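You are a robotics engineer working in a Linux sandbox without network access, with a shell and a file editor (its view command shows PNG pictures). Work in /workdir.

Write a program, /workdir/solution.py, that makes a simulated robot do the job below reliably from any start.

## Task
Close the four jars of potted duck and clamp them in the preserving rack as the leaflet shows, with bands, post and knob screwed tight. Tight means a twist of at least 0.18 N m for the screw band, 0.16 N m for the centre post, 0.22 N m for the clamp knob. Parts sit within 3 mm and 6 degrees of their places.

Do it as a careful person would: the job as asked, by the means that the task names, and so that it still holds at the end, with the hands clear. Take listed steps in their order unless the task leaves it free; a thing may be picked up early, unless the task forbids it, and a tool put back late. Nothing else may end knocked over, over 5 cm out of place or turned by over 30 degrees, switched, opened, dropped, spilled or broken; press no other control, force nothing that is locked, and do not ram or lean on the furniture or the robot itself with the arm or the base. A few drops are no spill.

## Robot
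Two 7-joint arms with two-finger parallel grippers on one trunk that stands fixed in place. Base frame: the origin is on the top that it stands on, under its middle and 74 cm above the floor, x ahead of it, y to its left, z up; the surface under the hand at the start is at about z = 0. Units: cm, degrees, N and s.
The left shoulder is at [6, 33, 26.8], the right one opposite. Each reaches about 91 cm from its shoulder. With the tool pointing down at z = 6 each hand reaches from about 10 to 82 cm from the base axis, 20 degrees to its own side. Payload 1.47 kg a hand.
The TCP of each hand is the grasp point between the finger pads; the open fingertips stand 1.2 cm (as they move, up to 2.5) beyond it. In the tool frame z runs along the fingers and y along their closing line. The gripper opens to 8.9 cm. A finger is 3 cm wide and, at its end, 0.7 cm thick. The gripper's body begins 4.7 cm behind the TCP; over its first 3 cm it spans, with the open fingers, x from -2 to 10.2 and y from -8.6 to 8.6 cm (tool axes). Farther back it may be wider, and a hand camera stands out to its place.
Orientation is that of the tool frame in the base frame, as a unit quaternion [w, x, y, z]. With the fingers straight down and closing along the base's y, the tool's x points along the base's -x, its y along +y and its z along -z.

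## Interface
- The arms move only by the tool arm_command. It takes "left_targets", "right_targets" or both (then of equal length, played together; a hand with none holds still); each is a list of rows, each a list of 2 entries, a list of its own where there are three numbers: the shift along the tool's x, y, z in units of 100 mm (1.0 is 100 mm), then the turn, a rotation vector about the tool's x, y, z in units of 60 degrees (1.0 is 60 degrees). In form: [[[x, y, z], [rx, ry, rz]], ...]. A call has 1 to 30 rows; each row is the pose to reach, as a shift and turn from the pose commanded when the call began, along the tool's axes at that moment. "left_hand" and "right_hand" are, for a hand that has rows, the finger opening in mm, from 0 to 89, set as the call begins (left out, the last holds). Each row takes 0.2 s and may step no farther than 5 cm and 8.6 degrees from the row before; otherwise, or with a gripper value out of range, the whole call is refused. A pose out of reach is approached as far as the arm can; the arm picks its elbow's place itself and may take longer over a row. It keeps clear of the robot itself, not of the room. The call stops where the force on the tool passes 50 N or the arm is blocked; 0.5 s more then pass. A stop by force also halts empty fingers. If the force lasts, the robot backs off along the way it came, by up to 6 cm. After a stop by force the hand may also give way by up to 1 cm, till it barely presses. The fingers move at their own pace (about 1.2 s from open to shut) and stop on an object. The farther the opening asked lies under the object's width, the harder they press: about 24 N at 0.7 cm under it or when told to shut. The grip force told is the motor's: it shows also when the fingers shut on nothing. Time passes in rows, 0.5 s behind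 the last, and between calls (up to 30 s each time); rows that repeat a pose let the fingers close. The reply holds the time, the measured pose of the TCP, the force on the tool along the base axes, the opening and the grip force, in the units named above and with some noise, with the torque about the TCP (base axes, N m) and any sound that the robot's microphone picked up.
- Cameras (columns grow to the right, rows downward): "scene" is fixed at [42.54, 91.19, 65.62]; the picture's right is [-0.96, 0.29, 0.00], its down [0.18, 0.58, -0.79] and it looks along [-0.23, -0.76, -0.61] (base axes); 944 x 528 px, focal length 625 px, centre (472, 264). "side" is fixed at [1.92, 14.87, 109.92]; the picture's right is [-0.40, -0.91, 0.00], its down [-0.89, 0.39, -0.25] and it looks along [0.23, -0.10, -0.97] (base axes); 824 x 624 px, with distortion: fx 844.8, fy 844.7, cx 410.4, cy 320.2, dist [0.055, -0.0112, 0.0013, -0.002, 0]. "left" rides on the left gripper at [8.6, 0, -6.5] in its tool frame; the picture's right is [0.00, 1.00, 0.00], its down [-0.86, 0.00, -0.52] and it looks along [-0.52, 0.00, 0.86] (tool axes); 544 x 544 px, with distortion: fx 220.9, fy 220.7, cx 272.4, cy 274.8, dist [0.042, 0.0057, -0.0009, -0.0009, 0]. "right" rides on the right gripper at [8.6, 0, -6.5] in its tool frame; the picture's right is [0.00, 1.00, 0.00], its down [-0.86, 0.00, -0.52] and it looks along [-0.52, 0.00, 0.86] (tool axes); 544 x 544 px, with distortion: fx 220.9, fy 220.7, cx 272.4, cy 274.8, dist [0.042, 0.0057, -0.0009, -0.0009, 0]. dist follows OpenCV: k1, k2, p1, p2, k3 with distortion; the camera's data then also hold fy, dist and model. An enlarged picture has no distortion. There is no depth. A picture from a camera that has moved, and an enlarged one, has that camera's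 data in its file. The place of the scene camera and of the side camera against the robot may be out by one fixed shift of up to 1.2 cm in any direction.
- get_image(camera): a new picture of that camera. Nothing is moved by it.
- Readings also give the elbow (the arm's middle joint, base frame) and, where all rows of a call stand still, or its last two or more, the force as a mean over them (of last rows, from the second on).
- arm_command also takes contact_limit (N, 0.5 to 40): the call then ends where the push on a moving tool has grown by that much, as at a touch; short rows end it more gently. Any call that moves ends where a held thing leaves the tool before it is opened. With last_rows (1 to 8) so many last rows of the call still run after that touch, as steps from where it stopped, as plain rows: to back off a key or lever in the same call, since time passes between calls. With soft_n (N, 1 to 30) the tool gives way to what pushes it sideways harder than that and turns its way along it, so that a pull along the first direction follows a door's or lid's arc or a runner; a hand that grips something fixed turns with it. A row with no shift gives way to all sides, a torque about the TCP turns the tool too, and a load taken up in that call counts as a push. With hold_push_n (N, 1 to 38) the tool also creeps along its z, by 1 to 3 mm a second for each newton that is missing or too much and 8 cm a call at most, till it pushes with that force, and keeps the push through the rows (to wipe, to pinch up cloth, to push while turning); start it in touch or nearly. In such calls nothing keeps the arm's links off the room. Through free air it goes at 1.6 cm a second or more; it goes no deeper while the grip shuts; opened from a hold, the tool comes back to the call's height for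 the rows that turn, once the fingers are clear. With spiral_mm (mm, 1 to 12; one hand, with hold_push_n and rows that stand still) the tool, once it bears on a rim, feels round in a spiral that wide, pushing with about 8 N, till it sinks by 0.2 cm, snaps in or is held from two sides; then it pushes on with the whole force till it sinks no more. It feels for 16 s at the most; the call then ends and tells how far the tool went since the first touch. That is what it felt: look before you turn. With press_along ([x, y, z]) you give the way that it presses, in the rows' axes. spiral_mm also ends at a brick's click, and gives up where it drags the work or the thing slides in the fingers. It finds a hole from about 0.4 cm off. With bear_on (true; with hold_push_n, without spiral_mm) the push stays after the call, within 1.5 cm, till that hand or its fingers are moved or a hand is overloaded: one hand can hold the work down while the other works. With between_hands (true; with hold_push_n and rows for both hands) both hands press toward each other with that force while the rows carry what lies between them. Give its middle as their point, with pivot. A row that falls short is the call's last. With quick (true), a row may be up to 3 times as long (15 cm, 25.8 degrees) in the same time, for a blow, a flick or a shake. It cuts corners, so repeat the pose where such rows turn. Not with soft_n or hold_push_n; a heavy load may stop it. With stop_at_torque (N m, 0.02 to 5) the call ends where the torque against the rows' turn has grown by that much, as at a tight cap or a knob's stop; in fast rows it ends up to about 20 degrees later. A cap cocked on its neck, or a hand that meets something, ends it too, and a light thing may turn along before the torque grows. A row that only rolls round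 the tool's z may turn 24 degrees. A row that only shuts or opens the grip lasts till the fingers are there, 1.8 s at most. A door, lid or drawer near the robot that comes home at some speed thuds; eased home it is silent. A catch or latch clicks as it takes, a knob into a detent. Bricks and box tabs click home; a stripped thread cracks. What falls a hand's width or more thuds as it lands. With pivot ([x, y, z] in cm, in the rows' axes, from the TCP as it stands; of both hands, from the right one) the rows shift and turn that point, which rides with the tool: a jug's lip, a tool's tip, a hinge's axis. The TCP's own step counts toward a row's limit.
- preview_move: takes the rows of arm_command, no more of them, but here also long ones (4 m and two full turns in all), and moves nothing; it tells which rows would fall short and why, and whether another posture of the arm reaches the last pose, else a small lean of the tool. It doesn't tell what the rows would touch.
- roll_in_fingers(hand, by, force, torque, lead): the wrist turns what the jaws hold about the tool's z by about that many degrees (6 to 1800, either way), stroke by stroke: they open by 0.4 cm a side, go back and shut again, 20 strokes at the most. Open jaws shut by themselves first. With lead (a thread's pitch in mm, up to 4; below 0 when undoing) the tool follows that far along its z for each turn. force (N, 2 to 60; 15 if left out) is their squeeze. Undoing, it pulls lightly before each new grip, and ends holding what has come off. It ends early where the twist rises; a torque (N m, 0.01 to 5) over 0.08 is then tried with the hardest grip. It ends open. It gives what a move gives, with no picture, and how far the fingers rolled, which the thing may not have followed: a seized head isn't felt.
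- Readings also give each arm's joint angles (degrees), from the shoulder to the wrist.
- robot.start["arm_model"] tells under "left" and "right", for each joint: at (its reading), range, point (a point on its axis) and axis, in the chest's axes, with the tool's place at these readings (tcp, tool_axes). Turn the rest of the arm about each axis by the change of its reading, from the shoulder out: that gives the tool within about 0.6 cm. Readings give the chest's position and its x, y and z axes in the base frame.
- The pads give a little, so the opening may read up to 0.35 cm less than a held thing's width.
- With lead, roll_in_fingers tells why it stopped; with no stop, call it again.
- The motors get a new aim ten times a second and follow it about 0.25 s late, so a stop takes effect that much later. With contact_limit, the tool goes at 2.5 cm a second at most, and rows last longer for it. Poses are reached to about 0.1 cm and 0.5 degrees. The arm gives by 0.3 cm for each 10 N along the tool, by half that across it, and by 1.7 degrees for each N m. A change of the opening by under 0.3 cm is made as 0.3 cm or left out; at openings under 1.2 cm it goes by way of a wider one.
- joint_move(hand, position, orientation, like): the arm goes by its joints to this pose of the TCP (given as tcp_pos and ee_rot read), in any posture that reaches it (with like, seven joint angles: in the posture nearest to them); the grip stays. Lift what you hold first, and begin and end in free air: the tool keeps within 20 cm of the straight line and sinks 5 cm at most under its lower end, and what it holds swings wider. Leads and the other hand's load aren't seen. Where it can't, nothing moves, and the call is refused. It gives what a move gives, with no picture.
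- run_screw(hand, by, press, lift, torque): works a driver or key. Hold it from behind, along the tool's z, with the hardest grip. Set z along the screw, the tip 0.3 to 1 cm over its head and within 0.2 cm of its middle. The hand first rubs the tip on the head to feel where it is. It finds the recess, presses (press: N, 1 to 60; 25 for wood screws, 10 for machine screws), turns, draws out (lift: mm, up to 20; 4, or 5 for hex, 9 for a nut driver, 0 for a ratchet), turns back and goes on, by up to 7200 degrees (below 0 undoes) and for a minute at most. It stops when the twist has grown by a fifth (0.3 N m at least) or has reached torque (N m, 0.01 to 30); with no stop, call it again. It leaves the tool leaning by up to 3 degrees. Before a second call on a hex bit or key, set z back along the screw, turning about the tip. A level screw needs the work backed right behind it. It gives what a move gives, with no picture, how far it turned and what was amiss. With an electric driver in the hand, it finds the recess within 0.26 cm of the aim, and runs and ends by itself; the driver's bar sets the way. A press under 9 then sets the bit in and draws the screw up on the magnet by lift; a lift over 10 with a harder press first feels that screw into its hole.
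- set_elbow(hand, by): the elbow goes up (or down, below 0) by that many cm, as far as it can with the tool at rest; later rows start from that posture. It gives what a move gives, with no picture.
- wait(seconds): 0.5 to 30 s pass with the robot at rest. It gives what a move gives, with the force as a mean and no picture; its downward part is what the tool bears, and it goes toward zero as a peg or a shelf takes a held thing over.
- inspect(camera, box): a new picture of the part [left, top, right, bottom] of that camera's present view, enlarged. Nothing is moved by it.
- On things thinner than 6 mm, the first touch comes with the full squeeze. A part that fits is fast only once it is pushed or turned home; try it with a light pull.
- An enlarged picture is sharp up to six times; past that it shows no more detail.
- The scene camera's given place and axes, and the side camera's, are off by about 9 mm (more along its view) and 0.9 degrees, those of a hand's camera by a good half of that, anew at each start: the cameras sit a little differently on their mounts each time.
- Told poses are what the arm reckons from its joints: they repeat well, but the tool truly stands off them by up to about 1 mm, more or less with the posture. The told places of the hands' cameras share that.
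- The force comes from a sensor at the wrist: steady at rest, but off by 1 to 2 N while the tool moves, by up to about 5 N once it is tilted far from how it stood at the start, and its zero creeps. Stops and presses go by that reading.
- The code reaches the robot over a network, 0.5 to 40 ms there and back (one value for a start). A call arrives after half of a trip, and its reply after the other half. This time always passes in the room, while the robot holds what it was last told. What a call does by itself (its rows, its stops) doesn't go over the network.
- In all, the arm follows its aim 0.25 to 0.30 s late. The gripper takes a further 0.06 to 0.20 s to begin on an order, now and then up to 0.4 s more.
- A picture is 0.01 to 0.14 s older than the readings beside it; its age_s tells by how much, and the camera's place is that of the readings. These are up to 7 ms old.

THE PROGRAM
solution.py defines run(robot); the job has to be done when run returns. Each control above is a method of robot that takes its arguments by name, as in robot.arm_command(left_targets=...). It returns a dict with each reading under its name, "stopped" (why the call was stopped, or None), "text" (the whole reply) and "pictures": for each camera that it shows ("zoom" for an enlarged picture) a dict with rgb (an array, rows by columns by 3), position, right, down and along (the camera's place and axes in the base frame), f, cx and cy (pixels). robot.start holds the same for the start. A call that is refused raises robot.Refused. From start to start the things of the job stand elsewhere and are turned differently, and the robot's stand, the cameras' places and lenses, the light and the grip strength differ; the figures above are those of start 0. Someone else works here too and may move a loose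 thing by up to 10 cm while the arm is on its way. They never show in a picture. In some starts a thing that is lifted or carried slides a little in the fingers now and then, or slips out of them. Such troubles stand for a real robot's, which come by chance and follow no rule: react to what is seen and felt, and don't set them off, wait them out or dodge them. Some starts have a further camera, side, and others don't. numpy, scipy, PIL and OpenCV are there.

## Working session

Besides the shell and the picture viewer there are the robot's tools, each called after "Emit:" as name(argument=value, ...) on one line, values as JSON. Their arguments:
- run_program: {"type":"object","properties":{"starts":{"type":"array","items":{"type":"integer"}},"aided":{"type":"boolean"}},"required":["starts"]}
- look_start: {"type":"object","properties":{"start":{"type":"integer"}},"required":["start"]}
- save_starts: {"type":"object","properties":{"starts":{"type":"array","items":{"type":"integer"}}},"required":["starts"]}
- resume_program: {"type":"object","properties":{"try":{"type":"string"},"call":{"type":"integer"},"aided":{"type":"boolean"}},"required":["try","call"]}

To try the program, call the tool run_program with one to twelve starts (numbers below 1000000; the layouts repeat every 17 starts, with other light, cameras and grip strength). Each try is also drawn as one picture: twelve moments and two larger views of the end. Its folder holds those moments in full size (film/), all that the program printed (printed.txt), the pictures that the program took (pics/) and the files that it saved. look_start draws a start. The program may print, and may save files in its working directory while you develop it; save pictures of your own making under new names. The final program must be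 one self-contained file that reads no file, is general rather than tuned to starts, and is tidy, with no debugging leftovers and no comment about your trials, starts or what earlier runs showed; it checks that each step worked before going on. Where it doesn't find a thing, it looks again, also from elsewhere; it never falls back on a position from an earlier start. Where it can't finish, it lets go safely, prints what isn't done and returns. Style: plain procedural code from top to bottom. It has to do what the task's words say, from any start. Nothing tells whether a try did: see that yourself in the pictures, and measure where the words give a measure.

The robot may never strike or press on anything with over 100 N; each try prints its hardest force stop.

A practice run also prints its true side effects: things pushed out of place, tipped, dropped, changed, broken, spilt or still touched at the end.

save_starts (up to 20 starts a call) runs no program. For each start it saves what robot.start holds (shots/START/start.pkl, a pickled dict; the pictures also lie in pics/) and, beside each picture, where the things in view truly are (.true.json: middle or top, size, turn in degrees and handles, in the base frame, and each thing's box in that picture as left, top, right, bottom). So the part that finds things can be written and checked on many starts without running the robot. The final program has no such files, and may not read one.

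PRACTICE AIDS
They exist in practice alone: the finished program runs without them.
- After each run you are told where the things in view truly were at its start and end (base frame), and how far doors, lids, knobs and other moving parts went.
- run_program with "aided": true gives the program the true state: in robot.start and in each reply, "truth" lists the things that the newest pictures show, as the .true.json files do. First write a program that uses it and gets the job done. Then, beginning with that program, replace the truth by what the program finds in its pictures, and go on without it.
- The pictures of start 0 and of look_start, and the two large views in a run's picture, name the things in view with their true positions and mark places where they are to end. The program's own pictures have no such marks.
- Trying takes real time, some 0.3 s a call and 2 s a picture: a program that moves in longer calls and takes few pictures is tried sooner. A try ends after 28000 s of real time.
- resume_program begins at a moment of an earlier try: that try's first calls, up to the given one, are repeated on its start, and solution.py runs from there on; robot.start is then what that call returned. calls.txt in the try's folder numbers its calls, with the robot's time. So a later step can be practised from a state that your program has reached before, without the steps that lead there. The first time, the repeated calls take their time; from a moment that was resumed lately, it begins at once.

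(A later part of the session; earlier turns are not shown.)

View /workdir/v/m1.png

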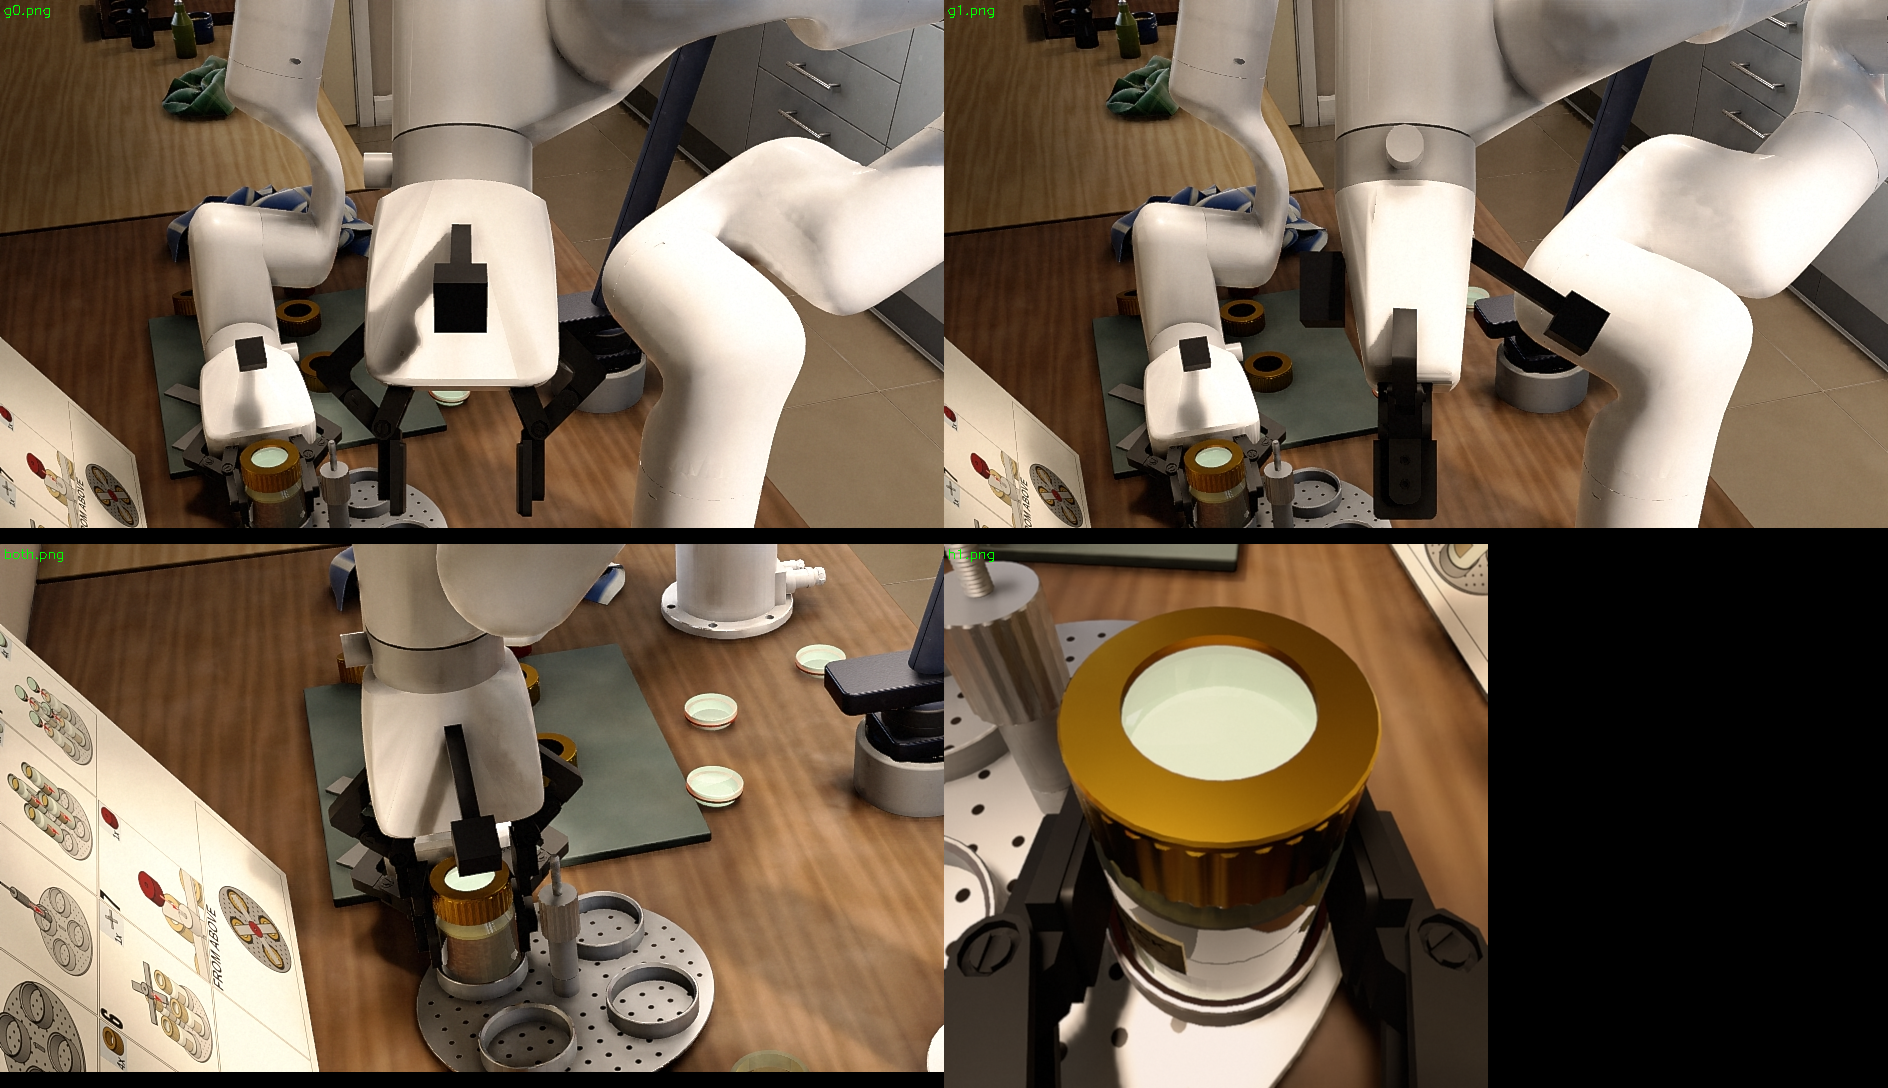

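```bash
cd /workdir && ls -la . dev runs v | head -120 && cat dev/kin2.py && cat dev/base.py
```

```text
.:
total 48
drwxr-xr-x  8 agent agent 4096 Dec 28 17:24 .
drwxr-xr-x 22 root  root  4096 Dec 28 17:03 ..
drwxr-xr-x  2 agent agent 4096 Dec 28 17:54 dev
-rw-r--r--  1 agent agent  794 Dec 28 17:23 montage.py
drwxr-xr-x  2 agent agent 4096 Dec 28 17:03 pics
drwxr-xr-x 10 agent agent 4096 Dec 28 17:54 runs
drwxr-xr-x 19 agent agent 4096 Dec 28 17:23 shots
-rw-r--r--  1 agent agent 8590 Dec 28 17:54 solution.py
drwxr-xr-x  3 agent agent 4096 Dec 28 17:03 start0
drwxr-xr-x  2 agent agent 4096 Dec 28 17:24 v

dev:
total 44
drwxr-xr-x 2 agent agent 4096 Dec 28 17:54 .
drwxr-xr-x 8 agent agent 4096 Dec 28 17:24 ..
-rw-r--r-- 1 agent agent 5279 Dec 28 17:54 base.py
-rw-r--r-- 1 agent agent  729 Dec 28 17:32 cal0.py
-rw-r--r-- 1 agent agent 3351 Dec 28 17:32 cal1.py
-rw-r--r-- 1 agent agent  737 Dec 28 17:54 k2.py
-rw-r--r-- 1 agent agent 2153 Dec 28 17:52 kin.py
-rw-r--r-- 1 agent agent 1884 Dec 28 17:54 kin2.py
-rw-r--r-- 1 agent agent  216 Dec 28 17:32 m_left0.npy
-rw-r--r-- 1 agent agent 3049 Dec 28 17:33 meas.py

runs:
total 40
drwxr-xr-x 10 agent agent 4096 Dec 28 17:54 .
drwxr-xr-x  8 agent agent 4096 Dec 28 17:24 ..
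drwxr-xr-x  4 agent agent 4096 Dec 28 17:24 002_start0
drwxr-xr-x  4 agent agent 4096 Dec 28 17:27 003_start0
drwxr-xr-x  4 agent agent 4096 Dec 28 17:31 004_start0
drwxr-xr-x  4 agent agent 4096 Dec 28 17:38 005_start0
drwxr-xr-x  4 agent agent 4096 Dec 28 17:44 006_start0
drwxr-xr-x  4 agent agent 4096 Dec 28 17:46 007_start0
drwxr-xr-x  4 agent agent 4096 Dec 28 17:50 008_start0
drwxr-xr-x  4 agent agent 4096 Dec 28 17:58 009_start0

v:
total 5540
drwxr-xr-x 2 agent agent    4096 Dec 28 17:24 .
drwxr-xr-x 8 agent agent    4096 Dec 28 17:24 ..
-rw-r--r-- 1 agent agent 2704925 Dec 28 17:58 m1.png
-rw-r--r-- 1 agent agent 2957090 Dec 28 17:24 m2.png
import numpy as np
SH={'left':np.array([6.,33.,26.8]),'right':np.array([6.,-33.,26.8])}
SG={'left':np.array([-1,1,-1,1,-1,1,-1.]),'right':np.ones(7)}
LIM=np.array([[-175,175],[-116,118],[-175,175],[-3,181],[-175,175],[-95,178],[-175,175.]])
U=np.array([5.25,0,29.3]);V=np.array([-7.75,0,34.25]);T=np.array([-7.6,0,24.7]);R0=np.diag([-1.,-1,1])
def rot(axis,a):
    a=np.radians(a); c,s=np.cos(a),np.sin(a); R=np.zeros(np.shape(a)+(3,3)); i,j=(axis+1)%3,(axis+2)%3
    R[...,axis,axis]=1;R[...,i,i]=c;R[...,j,j]=c;R[...,i,j]=-s;R[...,j,i]=s
    return R
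def frames(h,q):
    q=np.asarray(q)*SG[h]; F=[];R=np.eye(3)
    for k in range(7):
        R=R@rot(1 if k%2 else 2,q[...,k]); F.append(R)
    E=SH[h]+F[2]@U; W=E+F[3]@V
    return F,E,W,W+F[5]@T,F[6]@R0
def postures(h,p,R,margin=4,step=2):
    q7=np.tile(np.arange(-172,173,step),4); n=len(q7)//4
    b5=np.repeat([1,1,-1,-1],n); b2=np.repeat([1,-1,1,-1],n)
    R6=R@R0@rot(2,-q7); d=p-R6@T-SH[h]
    with np.errstate(invalid='ignore'):
        q4=22.91+np.degrees(np.arccos(((d*d).sum(1)-U@U-V@V)/(2*np.linalg.norm(U)*np.linalg.norm(V))))
        d4=rot(1,-q4)@U+V; d6=np.einsum('nji,nj->ni',R6,d)
        s5=-d6[:,1]/d4[:,0]; c5=b5*np.sqrt(1-s5*s5)
    q5=np.degrees(np.arctan2(s5,c5))
    q6=np.degrees(np.arctan2(d4[:,0]*c5,d4[:,2])-np.arctan2(d6[:,0],d6[:,2])); q6=(q6+180)%360-180
    R3=R6@rot(1,-q6)@rot(2,-q5)@rot(1,-q4)
    q2=b2*np.degrees(np.arccos(np.clip(R3[:,2,2],-1,1)))
    q1=np.degrees(np.arctan2(b2*R3[:,1,2],b2*R3[:,0,2])); q3=np.degrees(np.arctan2(b2*R3[:,2,1],-b2*R3[:,2,0]))
    q=np.stack([q1,q2,q3,q4,q5,q6,q7],1)*SG[h]
    return q[((q>LIM[:,0]+margin)&(q<LIM[:,1]-margin)).all(1)]
def side(al,p):
    a,p=np.radians([al,p]); z=np.array([-np.cos(a)*np.cos(p),-np.sin(a)*np.cos(p),-np.sin(p)]); x=np.array([-np.cos(a)*np.sin(p),-np.sin(a)*np.sin(p),np.cos(p)])
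    return np.stack([x,np.cross(z,x),z],1)
import numpy as np, cv2, pickle, math
from scipy.spatial.transform import Rotation as Rot
S={}
def quat_R(q): return Rot.from_quat([q[1],q[2],q[3],q[0]]).as_matrix()
def R_quat(R):
    q=Rot.from_matrix(R).as_quat(); return [float(q[3]),float(q[0]),float(q[1]),float(q[2])]
DOWN=np.diag([-1.,1.,-1.])
def down(yaw=0): return Rot.from_euler('z',yaw,degrees=True).as_matrix()@DOWN
def init(robot):
    S['r']=robot; S['last']=robot.start
    for h in('left','right'):
        S[h]=(np.array(robot.start[h+'_tcp_pos'],float),quat_R(robot.start[h+'_ee_rot']))
def sync(h):
    S[h]=(np.array(S['last'][h+'_tcp_pos'],float),quat_R(S['last'][h+'_ee_rot']))
def show(r,h):
    print('t',r['time_s'],h,r[h+'_tcp_pos'],r[h+'_ee_rot'],'F',r[h+'_wrist_force'],'T',r[h+'_ft_torque'],'gap',r[h+'_finger_gap'],r[h+'_grip_force'],'J',r[h+'_joint angles'],'stop',r['stopped'])
def move(h,p,R=None,step=4.5,rstep=8,gap=None,hold=0,**kw):
    p0,R0=S[h]; p=np.array(p,float); R=R0 if R is None else R
    rv=Rot.from_matrix(R0.T@R).as_rotvec(degrees=True)
    n=max(1,int(math.ceil(max(np.linalg.norm(p-p0)/step,np.linalg.norm(rv)/rstep))))
    poses=[(p0+(p-p0)*(i+1)/n,R0@Rot.from_rotvec(rv*(i+1)/n,degrees=True).as_matrix()) for i in range(n)]+[(p,R)]*hold
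    while poses:
        ch,poses=poses[:30],poses[30:]
        p0,R0=S[h]
        rows=[[(R0.T@(a-p0)/10).tolist(),(Rot.from_matrix(R0.T@b).as_rotvec(degrees=True)/60).tolist()] for a,b in ch]
        a={h+'_targets':rows}
        if gap is not None: a[h+'_hand']=gap
        r=S['r'].arm_command(**a,**kw); S['last']=r; S[h]=ch[-1]
        if r['stopped']:
            sync(h); break
    show(r,h)
    return r
def save(name,pic):
    cv2.imwrite(name+'.png',pic['rgb'][:,:,::-1])
def project(pic,P):
    d=np.atleast_2d(P)-pic['position']
    x=d@pic['right']/(d@pic['along']); y=d@pic['down']/(d@pic['along'])
    if 'dist' in pic:
        k1,k2,p1,p2,k3=pic['dist']; r2=x*x+y*y; g=1+k1*r2+k2*r2*r2+k3*r2**3
        x,y=x*g+2*p1*x*y+p2*(r2+2*x*x),y*g+p1*(r2+2*y*y)+2*p2*x*y
    return np.stack([pic['f']*x+pic['cx'],pic.get('fy',pic['f'])*y+pic['cy']],-1)
def zoom(cam,pic,P,half,name):
    u,v=project(pic,P)[0]
    r=S['r'].inspect(camera=cam,box=[int(u-half),int(v-half),int(u+half),int(v+half)])
    save(name,r['pictures']['zoom']); return r
def things(r,name): return [t for t in r['truth'] if t['name']==name] if isinstance(r['truth'],list) else [t for t in r['truth']['things'] if t['name']==name]
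def campose(h):
    p,R=np.array(S['last'][h+'_tcp_pos']),quat_R(S['last'][h+'_ee_rot'])
    return dict(position=p+R@[8.6,0,-6.5],right=R@[0,1,0],down=R@[-.8563,0,-.5166],along=R@[-.5166,0,.8563],f=220.9,cx=272.4,cy=274.8,dist=[0.042,0.0057,0,0,0])
def hzoom(h,P,size,name):
    c=campose(h); d=(np.array(P)-c['position'])@c['along']
    half=max(45,220.9*size/d)
    u,v=project(c,P)[0]
    b=[max(0,int(u-half)),max(0,int(v-half)),min(544,int(u+half)),min(544,int(v+half))]
    r=S['r'].inspect(camera=h,box=b); z=r['pictures']['zoom']; save(name,z)
    pickle.dump(dict(z,tcp=S['last'][h+'_tcp_pos'],rot=S['last'][h+'_ee_rot']),open(name+'.pkl','wb')); return r
def Ry(a): return Rot.from_euler('y',a,degrees=True).as_matrix()
def Rx(a): return Rot.from_euler('x',a,degrees=True).as_matrix()
def Rz(a): return Rot.from_euler('z',a,degrees=True).as_matrix()
def extra(r):
    skip=('time_s','left_tcp','left_ee','left_wrist','left_ft','left_finger','left_grip','left_joint a','left_elbow','right_tcp','right_ee','right_wrist','right_ft','right_finger','right_grip','right_joint a','right_elbow','chest')
    print('   >>',' | '.join(l for l in r['text'].split('\n') if not l.startswith(skip)))
def truth(*names):
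    r=S['r'].inspect(camera='scene',box=[0,0,900,520]) if 0 else S['r'].get_image(camera='scene')
    for t in r['truth']:
        if any(n in t['name'] for n in names): print('   TRUE',t['name'],t['centre'],t['yaw'],t['tilt'],t['foot_top_z'])
def roll(h,**kw):
    r=S['r'].roll_in_fingers(hand=h,**kw); S['last']=r; sync(h); print('roll',kw); show(r,h); extra(r); return r
def yaws(c=(36.8,13.5)):
    r=S['r'].get_image(camera='scene')
    print('    TRUE',[(t['name'][:6],t['centre'],t['yaw'],t['tilt']) for t in r['truth'] if abs(t['centre'][0]-c[0])<1 and abs(t['centre'][1]-c[1])<1 or 'rack' in t['name']])
def twist(h,a,step=12,hold=0,dz=0,**kw):
    n=int(np.ceil(abs(a)/step))
    rows=[[[0,0,dz*(i+1)/n/10],[0,0,a*(i+1)/n/60]] for i in range(n)]; rows+=[rows[-1]]*hold
    r=S['r'].arm_command(**{h+'_targets':rows},**kw); S['last']=r; sync(h); show(r,h); return r
def still(h,n,**kw):
    r=S['r'].arm_command(**{h+'_targets':[[[0,0,0],[0,0,0]]]*n},**kw); S['last']=r; sync(h); show(r,h); return r
def jm(h,p,R):
    q=postures(h,np.array(p,float),R); F,E,W,P,RR=frames(h,q)
    mg=np.minimum(q-LIM[:,0],LIM[:,1]-q).min(1)
    sc=E[:,2]+np.minimum(mg,20)+np.minimum(W[:,2],16)*2-100*(q[:,5]<10)-0.1*np.abs(q[:,2])
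    b=q[np.argmax(sc)]; print('like',np.round(b))
    r=S['r'].joint_move(hand=h,position=list(map(float,p)),orientation=R_quat(R),like=b.tolist()); S['last']=r; sync(h); show(r,h); extra(r); return r
def szoom(cam,P,half,name):
    return zoom(cam,S['r'].start['pictures'][cam] if cam in S['r'].start.get('pictures',{}) else S['r'].get_image(camera=cam)['pictures'][cam],P,half,name)
```

```bash
cd /workdir && cat dev/cal0.py dev/cal1.py dev/meas.py; cat montage.py; cat solution.py | tail -80
```

```text
import sys; sys.path.insert(0,'dev'); from base import *
from scipy.optimize import least_squares
from scipy import ndimage as ndi
def ortho(pic,c,z,half,res):
    n=int(2*half/res); g=(np.arange(n)-(n-1)/2)*res
    X,Y=np.meshgrid(c[0]+g,c[1]+g,indexing='ij')
    uv=project(pic,np.stack([X.ravel(),Y.ravel(),np.full(X.size,z)],1)).reshape(n,n,2).astype(np.float32)-0.5
    return cv2.remap(pic['rgb'],uv[...,0],uv[...,1],cv2.INTER_LINEAR),g
if __name__=='__main__':
    ims=[]
    for k in range(8):
        p=pickle.load(open(f'runs/003_start0/rack{k}.pkl','rb'))
        o,g=ortho(p,[31.8,17],0.7,11,0.045); ims.append(o[:,:,::-1].copy())
    sys.path.insert(0,'.'); from montage import montage
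    montage(ims,4,'v/m1.png')
import sys; sys.path.insert(0,'dev'); from cal0 import *
pics=[pickle.load(open(f'runs/003_start0/rack{k}.pkl','rb')) for k in range(8)]
res=0.035
obs=[]
for p in pics:
    o,g=ortho(p,[31.8,17],0.7,10.5,res)
    L=np.log(o.astype(np.float32).mean(2)+8)
    d=cv2.GaussianBlur(L,(0,0),0.28/res)-cv2.GaussianBlur(L,(0,0),0.11/res)
    # ring min
    rr=int(0.33/res); k=np.zeros((2*rr+1,)*2,np.uint8); cv2.circle(k,(rr,rr),rr,1,1)
    Ls=cv2.GaussianBlur(L,(0,0),0.06/res)
    con=cv2.erode(Ls,k)-Ls
    pk=(d==ndi.maximum_filter(d,15))&(con>0.25)
    pts=[]
    for i,j in zip(*np.nonzero(pk)):
        if min(i,j)<rr+1 or max(i,j)>len(g)-rr-2: continue
        di=0.5*(d[i-1,j]-d[i+1,j])/(d[i-1,j]-2*d[i,j]+d[i+1,j]); dj=0.5*(d[i,j-1]-d[i,j+1])/(d[i,j-1]-2*d[i,j]+d[i,j+1])
        pts.append([31.8+g[i]+di*res,17+g[j]+dj*res,0.7])
    pts=np.array(pts); uv=project(p,pts)
    q=pts[:,:2]-[31.8,17]
    best=None
    for a in np.radians(np.arange(5,16,0.25)):
      for pit in np.arange(1.3,1.5,0.01):
        w=q@np.array([[np.cos(a),-np.sin(a)],[np.sin(a),np.cos(a)]])/pit
        z=np.exp(2j*np.pi*w).mean(0); s=np.abs(z).sum()
        if best is None or s>best[0]: best=(s,a,pit,w,np.angle(z)/2/np.pi)
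    s,a,pit,w,ph=best; idx=np.round(w-ph); ok=np.abs(w-ph-idx).max(1)<0.15
    print(len(pts),ok.sum(),round(s,2),np.degrees(a),pit,ph)
    obs.append((p,uv[ok],idx[ok]))
def corrected(p,m):
    R=np.stack([p['right'],p['down'],p['along']],1); R2=R@Rot.from_rotvec(m[3:6],degrees=True).as_matrix()
    q=dict(p,position=p['position']+R@m[:3],right=R2[:,0],down=R2[:,1],along=R2[:,2]); return q
def resid(x,per=False):
    out=[]
    for p,uv,idx in obs:
        P=np.c_[idx*x[4],np.zeros(len(idx))]@Rz(x[3]).T+x[:3]
        q=corrected(p,x[5:11])
        e=(project(q,P)-uv)*(((P-q['position'])@q['along'])/q['f'])[:,None]
        out.append(e)
    return out if per else np.concatenate(out).ravel()
x0=np.r_[31.8,17,0.7,10,1.4,np.zeros(6)]
r=least_squares(lambda x:np.r_[resid(x),(x[2]-0.7)*30],x0,loss='soft_l1',f_scale=0.02); print(np.round(r.x,3))
for e in resid(r.x,True): print(len(e),np.round(np.median(e,0),3),np.round(e.std(0),3))
al=set(map(tuple,np.concatenate([o[2] for o in obs]).astype(int)))
for i in range(-7,8): print(''.join('o ' if (i,j) in al else '. ' for j in range(-7,8)))
np.save('dev/m_left0.npy',r.x)
X=r.x
for p,uv,idx in obs:
    def f(m):
        P=np.c_[idx*1.4,np.zeros(len(idx))]@Rz(X[3]).T+X[:3]
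        q=corrected(p,m)
        return ((project(q,P)-uv)*(((P-q['position'])@q['along'])/q['f'])[:,None]).ravel()
    s=least_squares(f,X[5:11],loss='soft_l1',f_scale=0.01); print(np.round(s.x,3),np.round(s.fun.std(),4),round(p['f']),p['age_s'])
def resid2(x,per=False):
    out=[]
    for p,uv,idx in obs:
        P=np.c_[idx*1.4,np.zeros(len(idx))]@Rz(x[3]).T+x[:3]
        q=corrected(p,x[5:11]); k=p['f']/220.9
        q['f']=p['f']*(1+x[4]); q['cx']=p['cx']+x[11]*k; q['cy']=p['cy']+x[12]*k; q['dist']=[x[13],0,0,0,0]
        e=(project(q,P)-uv)*(((P-q['position'])@q['along'])/q['f'])[:,None]
        out.append(e)
    return out if per else np.concatenate(out).ravel()
x0=np.r_[X,0,0,0]; x0[4]=0
r=least_squares(lambda x:np.r_[resid2(x),(x[2]-0.7)*30],x0,loss='soft_l1',f_scale=0.02); print(np.round(r.x,4).tolist())
for e in resid2(r.x,True): print(len(e),np.round(np.median(e,0),3),np.round(e.std(0),3))
import sys; sys.path.insert(0,'dev'); from base import *
from scipy import ndimage as ndi
from scipy.optimize import least_squares
def corrected(p,m):
    R=np.stack([p['right'],p['down'],p['along']],1); R2=R@Rot.from_rotvec(m[3:6],degrees=True).as_matrix()
    return dict(p,position=p['position']+R@m[:3],right=R2[:,0],down=R2[:,1],along=R2[:,2])
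def grads(p):
    L=np.sqrt(p['rgb'].astype(np.float32)+4); L=cv2.GaussianBlur(L,(0,0),1.0)
    return cv2.Sobel(L,cv2.CV_32F,1,0)/8,cv2.Sobel(L,cv2.CV_32F,0,1)/8
def circ(c,r,h,n=180,ax=None):
    t=np.arange(n)*2*np.pi/n
    return np.stack([c[0]+r*np.cos(t),c[1]+r*np.sin(t),np.full(n,h)],1)
def score(p,G,c,r,h):
    uv=project(p,circ(c,r,h)); t=np.roll(uv,-1,0)-np.roll(uv,1,0); nn=np.c_[t[:,1],-t[:,0]]/np.linalg.norm(t,axis=1)[:,None]
    u=(uv-0.5).astype(np.float32)
    gx=cv2.remap(G[0],u[None,:,0],u[None,:,1],cv2.INTER_LINEAR)[0]; gy=cv2.remap(G[1],u[None,:,0],u[None,:,1],cv2.INTER_LINEAR)[0]
    gn=np.linalg.norm(gx*nn[:,:1]+gy*nn[:,1:],axis=1); gt=np.linalg.norm(gx*nn[:,1:]-gy*nn[:,:1],axis=1)
    return np.mean(np.sqrt(np.clip(gn-gt,0,2)))
def peaks(pics,c,rs,hs,top=10):
    Gs=[grads(p) for p in pics]
    M=np.array([[np.mean([score(p,G,c,r,h) for p,G in zip(pics,Gs)]) for r in rs] for h in hs])
    pk=np.argwhere(M==ndi.maximum_filter(M,5)); pk=sorted(pk,key=lambda a:-M[a[0],a[1]])[:top]
    out=[]
    from scipy.optimize import minimize
    for i,j in pk:
        f=lambda x:-np.mean([score(p,G,x[:2],x[2],x[3]) for p,G in zip(pics,Gs)])
        x0=np.array([c[0],c[1],rs[j],hs[i]])
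        s=minimize(f,x0,method='Nelder-Mead',options=dict(initial_simplex=np.vstack([x0,x0+np.eye(4)*0.02]),xatol=1e-3))
        print('  r %.3f h %.3f  c %.3f %.3f score %.2f'%(s.x[2],s.x[3],s.x[0],s.x[1],-s.fun)); out.append(s.x)
    return out
def load(n,m): return corrected(pickle.load(open(n+'.pkl','rb')),m)
def draw(p,circles):
    im=p['rgb'][:,:,::-1].copy(); im=(255*(im/255.)**0.7).astype(np.uint8)
    for x in circles:
        for u in project(p,circ(x[:2],x[2],x[3],40)): cv2.circle(im,(int(u[0]),int(u[1])),1,(255,0,255),-1)
    return im
if __name__=='__main__':
    X=np.load('dev/m_left0.npy'); m=X[5:]; D='runs/003_start0/'
    pics=[load(D+'rack%d'%k,m) for k in (1,2,3,4,5,6,7)]
    for a in (45,135):
        c=X[:2]+6.1*np.array([np.cos(np.radians(X[3]+a)),np.sin(np.radians(X[3]+a))])
        print('ring',c); o=peaks(pics,c,np.arange(2.5,3.4,0.04),np.arange(0.5,2.4,0.05),5)
        for x in o: print(np.round((x[:2]-X[:2])@Rz(X[3])[:2,:2],3))
    print('disc'); peaks(pics,X[:2],np.arange(9.5,10,0.04),np.arange(0.0,1.0,0.05),3)
    pics=[load(D+'stud%d'%k,m) for k in (0,1,2,3,4,5,6,7)]
    print('stud'); peaks(pics,X[:2],np.arange(0.15,0.5,0.02),np.arange(0.5,2.4,0.04),4)
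    pics=[load(D+'jar%d'%k,m) for k in (0,1)]
    print('jar'); peaks(pics,[35.68,37.2],np.arange(1.5,2.8,0.03),np.arange(0.9,8.4,0.05),12)
    pics=[load(D+'post%d'%k,m) for k in (0,1,2)]
    print('post'); peaks(pics,[35.4,53.7],np.arange(0.15,1.4,0.03),np.arange(0.9,12.2,0.05),12)
import sys,cv2,numpy as np
def montage(files,cols,out,scale=1.0):
    ims=[]
    for f in files:
        im=cv2.imread(f) if isinstance(f,str) else f
        if im is None: continue
        im=cv2.resize(im,None,fx=scale,fy=scale,interpolation=cv2.INTER_AREA if scale<1 else cv2.INTER_CUBIC)
        if isinstance(f,str): cv2.putText(im,f[-28:],(3,14),cv2.FONT_HERSHEY_SIMPLEX,0.45,(0,255,0),1)
        ims.append(im)
    h=max(i.shape[0] for i in ims);w=max(i.shape[1] for i in ims)
    rows=(len(ims)+cols-1)//cols
    M=np.zeros((rows*h,cols*w,3),np.uint8)
    for k,i in enumerate(ims):
        M[(k//cols)*h:(k//cols)*h+i.shape[0],(k%cols)*w:(k%cols)*w+i.shape[1]]=i
    cv2.imwrite(out,M)
if __name__=='__main__':
    montage(sys.argv[4:],int(sys.argv[2]),sys.argv[1],float(sys.argv[3]))
    cv2.imwrite(name+'.png',pic['rgb'][:,:,::-1])
def project(pic,P):
    d=np.atleast_2d(P)-pic['position']
    x=d@pic['right']/(d@pic['along']); y=d@pic['down']/(d@pic['along'])
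    if 'dist' in pic:
        k1,k2,p1,p2,k3=pic['dist']; r2=x*x+y*y; g=1+k1*r2+k2*r2*r2+k3*r2**3
        x,y=x*g+2*p1*x*y+p2*(r2+2*x*x),y*g+p1*(r2+2*y*y)+2*p2*x*y
    return np.stack([pic['f']*x+pic['cx'],pic.get('fy',pic['f'])*y+pic['cy']],-1)
def zoom(cam,pic,P,half,name):
    u,v=project(pic,P)[0]
    r=S['r'].inspect(camera=cam,box=[int(u-half),int(v-half),int(u+half),int(v+half)])
    save(name,r['pictures']['zoom']); return r
def things(r,name): return [t for t in r['truth'] if t['name']==name] if isinstance(r['truth'],list) else [t for t in r['truth']['things'] if t['name']==name]
def campose(h):
    p,R=np.array(S['last'][h+'_tcp_pos']),quat_R(S['last'][h+'_ee_rot'])
    return dict(position=p+R@[8.6,0,-6.5],right=R@[0,1,0],down=R@[-.8563,0,-.5166],along=R@[-.5166,0,.8563],f=220.9,cx=272.4,cy=274.8,dist=[0.042,0.0057,0,0,0])
def hzoom(h,P,size,name):
    c=campose(h); d=(np.array(P)-c['position'])@c['along']
    half=max(45,220.9*size/d)
    u,v=project(c,P)[0]
    b=[max(0,int(u-half)),max(0,int(v-half)),min(544,int(u+half)),min(544,int(v+half))]
    r=S['r'].inspect(camera=h,box=b); z=r['pictures']['zoom']; save(name,z)
    pickle.dump(dict(z,tcp=S['last'][h+'_tcp_pos'],rot=S['last'][h+'_ee_rot']),open(name+'.pkl','wb')); return r
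def Ry(a): return Rot.from_euler('y',a,degrees=True).as_matrix()
def Rx(a): return Rot.from_euler('x',a,degrees=True).as_matrix()
def Rz(a): return Rot.from_euler('z',a,degrees=True).as_matrix()
def extra(r):
    skip=('time_s','left_tcp','left_ee','left_wrist','left_ft','left_finger','left_grip','left_joint a','left_elbow','right_tcp','right_ee','right_wrist','right_ft','right_finger','right_grip','right_joint a','right_elbow','chest')
    print('   >>',' | '.join(l for l in r['text'].split('\n') if not l.startswith(skip)))
def truth(*names):
    r=S['r'].inspect(camera='scene',box=[0,0,900,520]) if 0 else S['r'].get_image(camera='scene')
    for t in r['truth']:
        if any(n in t['name'] for n in names): print('   TRUE',t['name'],t['centre'],t['yaw'],t['tilt'],t['foot_top_z'])
def roll(h,**kw):
    r=S['r'].roll_in_fingers(hand=h,**kw); S['last']=r; sync(h); print('roll',kw); show(r,h); extra(r); return r
def yaws(c=(36.8,13.5)):
    r=S['r'].get_image(camera='scene')
    print('    TRUE',[(t['name'][:6],t['centre'],t['yaw'],t['tilt']) for t in r['truth'] if abs(t['centre'][0]-c[0])<1 and abs(t['centre'][1]-c[1])<1 or 'rack' in t['name']])
def twist(h,a,step=12,hold=0,dz=0,**kw):
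    n=int(np.ceil(abs(a)/step))
    rows=[[[0,0,dz*(i+1)/n/10],[0,0,a*(i+1)/n/60]] for i in range(n)]; rows+=[rows[-1]]*hold
    r=S['r'].arm_command(**{h+'_targets':rows},**kw); S['last']=r; sync(h); show(r,h); return r
def still(h,n,**kw):
    r=S['r'].arm_command(**{h+'_targets':[[[0,0,0],[0,0,0]]]*n},**kw); S['last']=r; sync(h); show(r,h); return r
def jm(h,p,R):
    q=postures(h,np.array(p,float),R); F,E,W,P,RR=frames(h,q)
    mg=np.minimum(q-LIM[:,0],LIM[:,1]-q).min(1)
    sc=E[:,2]+np.minimum(mg,20)+np.minimum(W[:,2],16)*2-100*(q[:,5]<10)-0.1*np.abs(q[:,2])
    b=q[np.argmax(sc)]; print('like',np.round(b))
    r=S['r'].joint_move(hand=h,position=list(map(float,p)),orientation=R_quat(R),like=b.tolist()); S['last']=r; sync(h); show(r,h); extra(r); return r
def szoom(cam,P,half,name):
    return zoom(cam,S['r'].start['pictures'][cam] if cam in S['r'].start.get('pictures',{}) else S['r'].get_image(camera=cam)['pictures'][cam],P,half,name)
def run(robot):
    init(robot); yaws()
    c=np.array([36.82,13.58,0])
    move('right',c+[0,0,24])
    Rh=side(-90,15); ph=c+[0,0,4.1]-Rh[:,2]*1.0
    jm('right',ph-Rh[:,2]*8+[0,0,12],Rh)
    move('right',ph-Rh[:,2]*8,Rh,gap=72)
    hzoom('right',c+[0,0,5],6,'h0')
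    move('right',ph,Rh,step=1,contact_limit=6)
    still('right',1,right_hand=0); yaws(); hzoom('right',c+[0,0,5],6,'h1')
    # gripper photos
    sc=robot.get_image(camera='scene')['pictures']['scene']
    P=sc['position']+sc['along']*58
    for k,(x,z) in enumerate([(-sc['along'],sc['down']),(sc['right'],sc['down'])]):
        try:
            R=np.stack([x,np.cross(z,x),z],1); R=Rot.from_matrix(R).as_matrix()
            jm('left',P,R); still('left',1,left_hand=60)
            r=zoom('scene',sc,P-z*10,150,'g%d'%k); pickle.dump(dict(r['pictures']['zoom'],tcp=S['left']),open('g%d.pkl'%k,'wb'))
        except Exception as e: print('ERR',e)
    jm('left',c+[0,0,22],down(-90))
    move('left',c+[0,0,14],down(-90),gap=62)
    pv=robot.preview_move(left_targets=[[[0,0,0.46],[0,0,0]]]); print(pv['text'])
    r=move('left',c+[0,0,9.4],step=0.5,contact_limit=6); extra(r)
    zoom('scene',sc,c+[0,0,12],110,'both')
    still('left',1,left_hand=0)
    for i in range(12):
        r=twist('left',3,1.5,hold=2); print('   R',r['right_wrist_force'],r['right_ft_torque']); extra(r) if 'sound' in r['text'] or 'crack' in r['text'] else 0
        if i%2: yaws()
```

```bash
cd /workdir && ls start0/pics runs/003_start0 runs/005_start0 runs/006_start0 shots/0 shots/0/pics; cat shots/0/pics/*scene*.true.json | head -c 2500; python montage.py v/m1.png 2 0.9 start0/pics/000_scene.png start0/pics/000_side.png start0/pics/000_left.png start0/pics/000_right.png
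```

```text
runs/003_start0:
band0.pkl
band0.png
band1.pkl
band1.png
calls.txt
cross0.pkl
cross0.png
cross1.pkl
cross1.png
film
film.png
jar0.pkl
jar0.png
jar1.pkl
jar1.png
knob0.pkl
knob0.png
knob1.pkl
knob1.png
lid0.pkl
lid0.png
lid1.pkl
lid1.png
pics
post0.pkl
post0.png
post1.pkl
post1.png
post2.pkl
post2.png
post3.pkl
post3.png
post4.pkl
post4.png
post5.pkl
post5.png
printed.txt
rack0.pkl
rack0.png
rack1.pkl
rack1.png
rack2.pkl
rack2.png
rack3.pkl
rack3.png
rack4.pkl
rack4.png
rack5.pkl
rack5.png
rack6.pkl
rack6.png
rack7.pkl
rack7.png
solution.py
stud0.pkl
stud0.png
stud1.pkl
stud1.png
stud2.pkl
stud2.png
stud3.pkl
stud3.png
stud4.pkl
stud4.png
stud5.pkl
stud5.png
stud6.pkl
stud6.png
stud7.pkl
stud7.png

runs/005_start0:
bandat.pkl
bandat.png
bandin.pkl
bandin.png
bandon.pkl
bandon.png
bandover.pkl
bandover.png
calls.txt
film
film.png
jarat0.pkl
jarat0.png
jarat1.pkl
jarat1.png
jarin0.pkl
jarin0.png
jarin1.pkl
jarin1.png
lidat.pkl
lidat.png
lidin.pkl
lidin.png
lidon.pkl
lidon.png
lidover.pkl
lidover.png
pics
printed.txt
rrack0.pkl
rrack0.png
rrack1.pkl
rrack1.png
rrack2.pkl
rrack2.png
solution.py

runs/006_start0:
bandon.pkl
bandon.png
bandover.pkl
bandover.png
calls.txt
film
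film.png
lidon.pkl
lidon.png
lidover.pkl
lidover.png
pics
printed.txt
solution.py

shots/0:
pics
start.pkl

shots/0/pics:
000_left.json
000_left.png
000_left.true.json
000_right.json
000_right.png
000_right.true.json
000_scene.json
000_scene.png
000_scene.true.json
000_side.json
000_side.png
000_side.true.json

start0/pics:
000_left.json
000_left.png
000_right.json
000_right.png
000_scene.json
000_scene.png
000_side.json
000_side.png
{"time_s": 0.0, "things": [{"name": "preserving rack", "centre": [31.8, 17.0, 1.0], "size": [19.6, 19.6, 2.0], "yaw": -80.0, "tilt": 0, "foot_top_z": [0.0, 2.1], "box": [335, 271, 459, 358]}, {"name": "potted duck jar", "centre": [19.6, 44.8, 4.5], "size": [5.2, 5.2, 7.2], "yaw": -24.0, "tilt": 0, "foot_top_z": [0.9, 8.1], "box": [514, 379, 557, 446]}, {"name": "glass lid", "centre": [15.9, -2.9, 0.8], "size": [4.5, 4.5, 1.3], "yaw": -113.0, "tilt": 5, "foot_top_z": [-0.1, 1.7], "box": [447, 219, 471, 236]}, {"name": "potted duck jar", "centre": [23.8, 35.9, 4.5], "size": [5.2, 5.2, 7.2], "yaw": 32.0, "tilt": 0, "foot_top_z": [0.9, 8.1], "box": [462, 338, 502, 401]}, {"name": "glass lid", "centre": [1.3, -19.5, 0.7], "size": [4.5, 4.5, 1.3], "yaw": 138.0, "tilt": 0, "foot_top_z": [0.0, 1.3], "box": [493, 169, 514, 183]}, {"name": "potted duck jar", "centre": [35.7, 37.2, 4.5], "size": [5.2, 5.2, 7.2], "yaw": 81.0, "tilt": 0, "foot_top_z": [0.9, 8.1], "box": [376, 364, 419, 430]}, {"name": "glass lid", "centre": [21.2, -16.6, 1.6], "size": [4.5, 4.5, 1.3], "yaw": -90.0, "tilt": 0, "foot_top_z": [0.9, 2.2], "box": [404, 185, 426, 201]}, {"name": "potted duck jar", "centre": [20.3, 53.6, 4.5], "size": [5.2, 5.2, 7.2], "yaw": 46.0, "tilt": 0, "foot_top_z": [0.9, 8.1], "box": [533, 436, 582, 509]}, {"name": "glass lid", "centre": [13.0, -14.0, 0.7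], "size": [4.5, 4.5, 1.3], "yaw": 157.0, "tilt": 0, "foot_top_z": [0.0, 1.3], "box": [447, 189, 469, 205]}, {"name": "hold-down cross", "centre": [38.8, -6.0, 1.8], "size": [12.9, 12.9, 1.8], "yaw": -90.0, "tilt": 0, "foot_top_z": [0.9, 2.7], "box": [297, 216, 374, 264]}, {"name": "screw band", "centre": [28.2, -1.0, 2.0], "size": [5.1, 5.1, 2.1], "yaw": 90.0, "tilt": 0, "foot_top_z": [0.9, 3.0], "box": [382, 227, 411, 253]}, {"name": "screw band", "centre": [28.2, -8.8, 2.0], "size": [5.1, 5.1, 2.1], "yaw": 90.0, "tilt": 0, "foot_top_z": [0.9, 3.0], "box": [374, 206, 402, 229]}, {"name": "screw band", "centre": [28.9, -21.0, 2.0], "size": [5.1, 5.1, 2.1], "yaw": -159.0, "tilt": 0, "foot_top_z": [0.9, 3.0], "box": [360, 176, 387, 198]}, {"name": "screw band", "centre": [40.0, -29.0, 1.7], "size": [5.1, 5.1, 2.1], "yaw": -127.0, "tilt": 16, "foot_top_z": [-0.3, 3.7], "box": [302, 169, 328, 185]}, {"name": "centre post", "centre": [35.4, 53.7, 6.4], "size": [2.5, 2.5, 11.0], "yaw": 84.0, "tilt": 0, "foot_top_z": [0.9, 11.9], "box": [417, 466, 441, 528]}, {"name": "clamp knob", "centre": [27.4, -29.3, 1.1], "size": [3.8,
```

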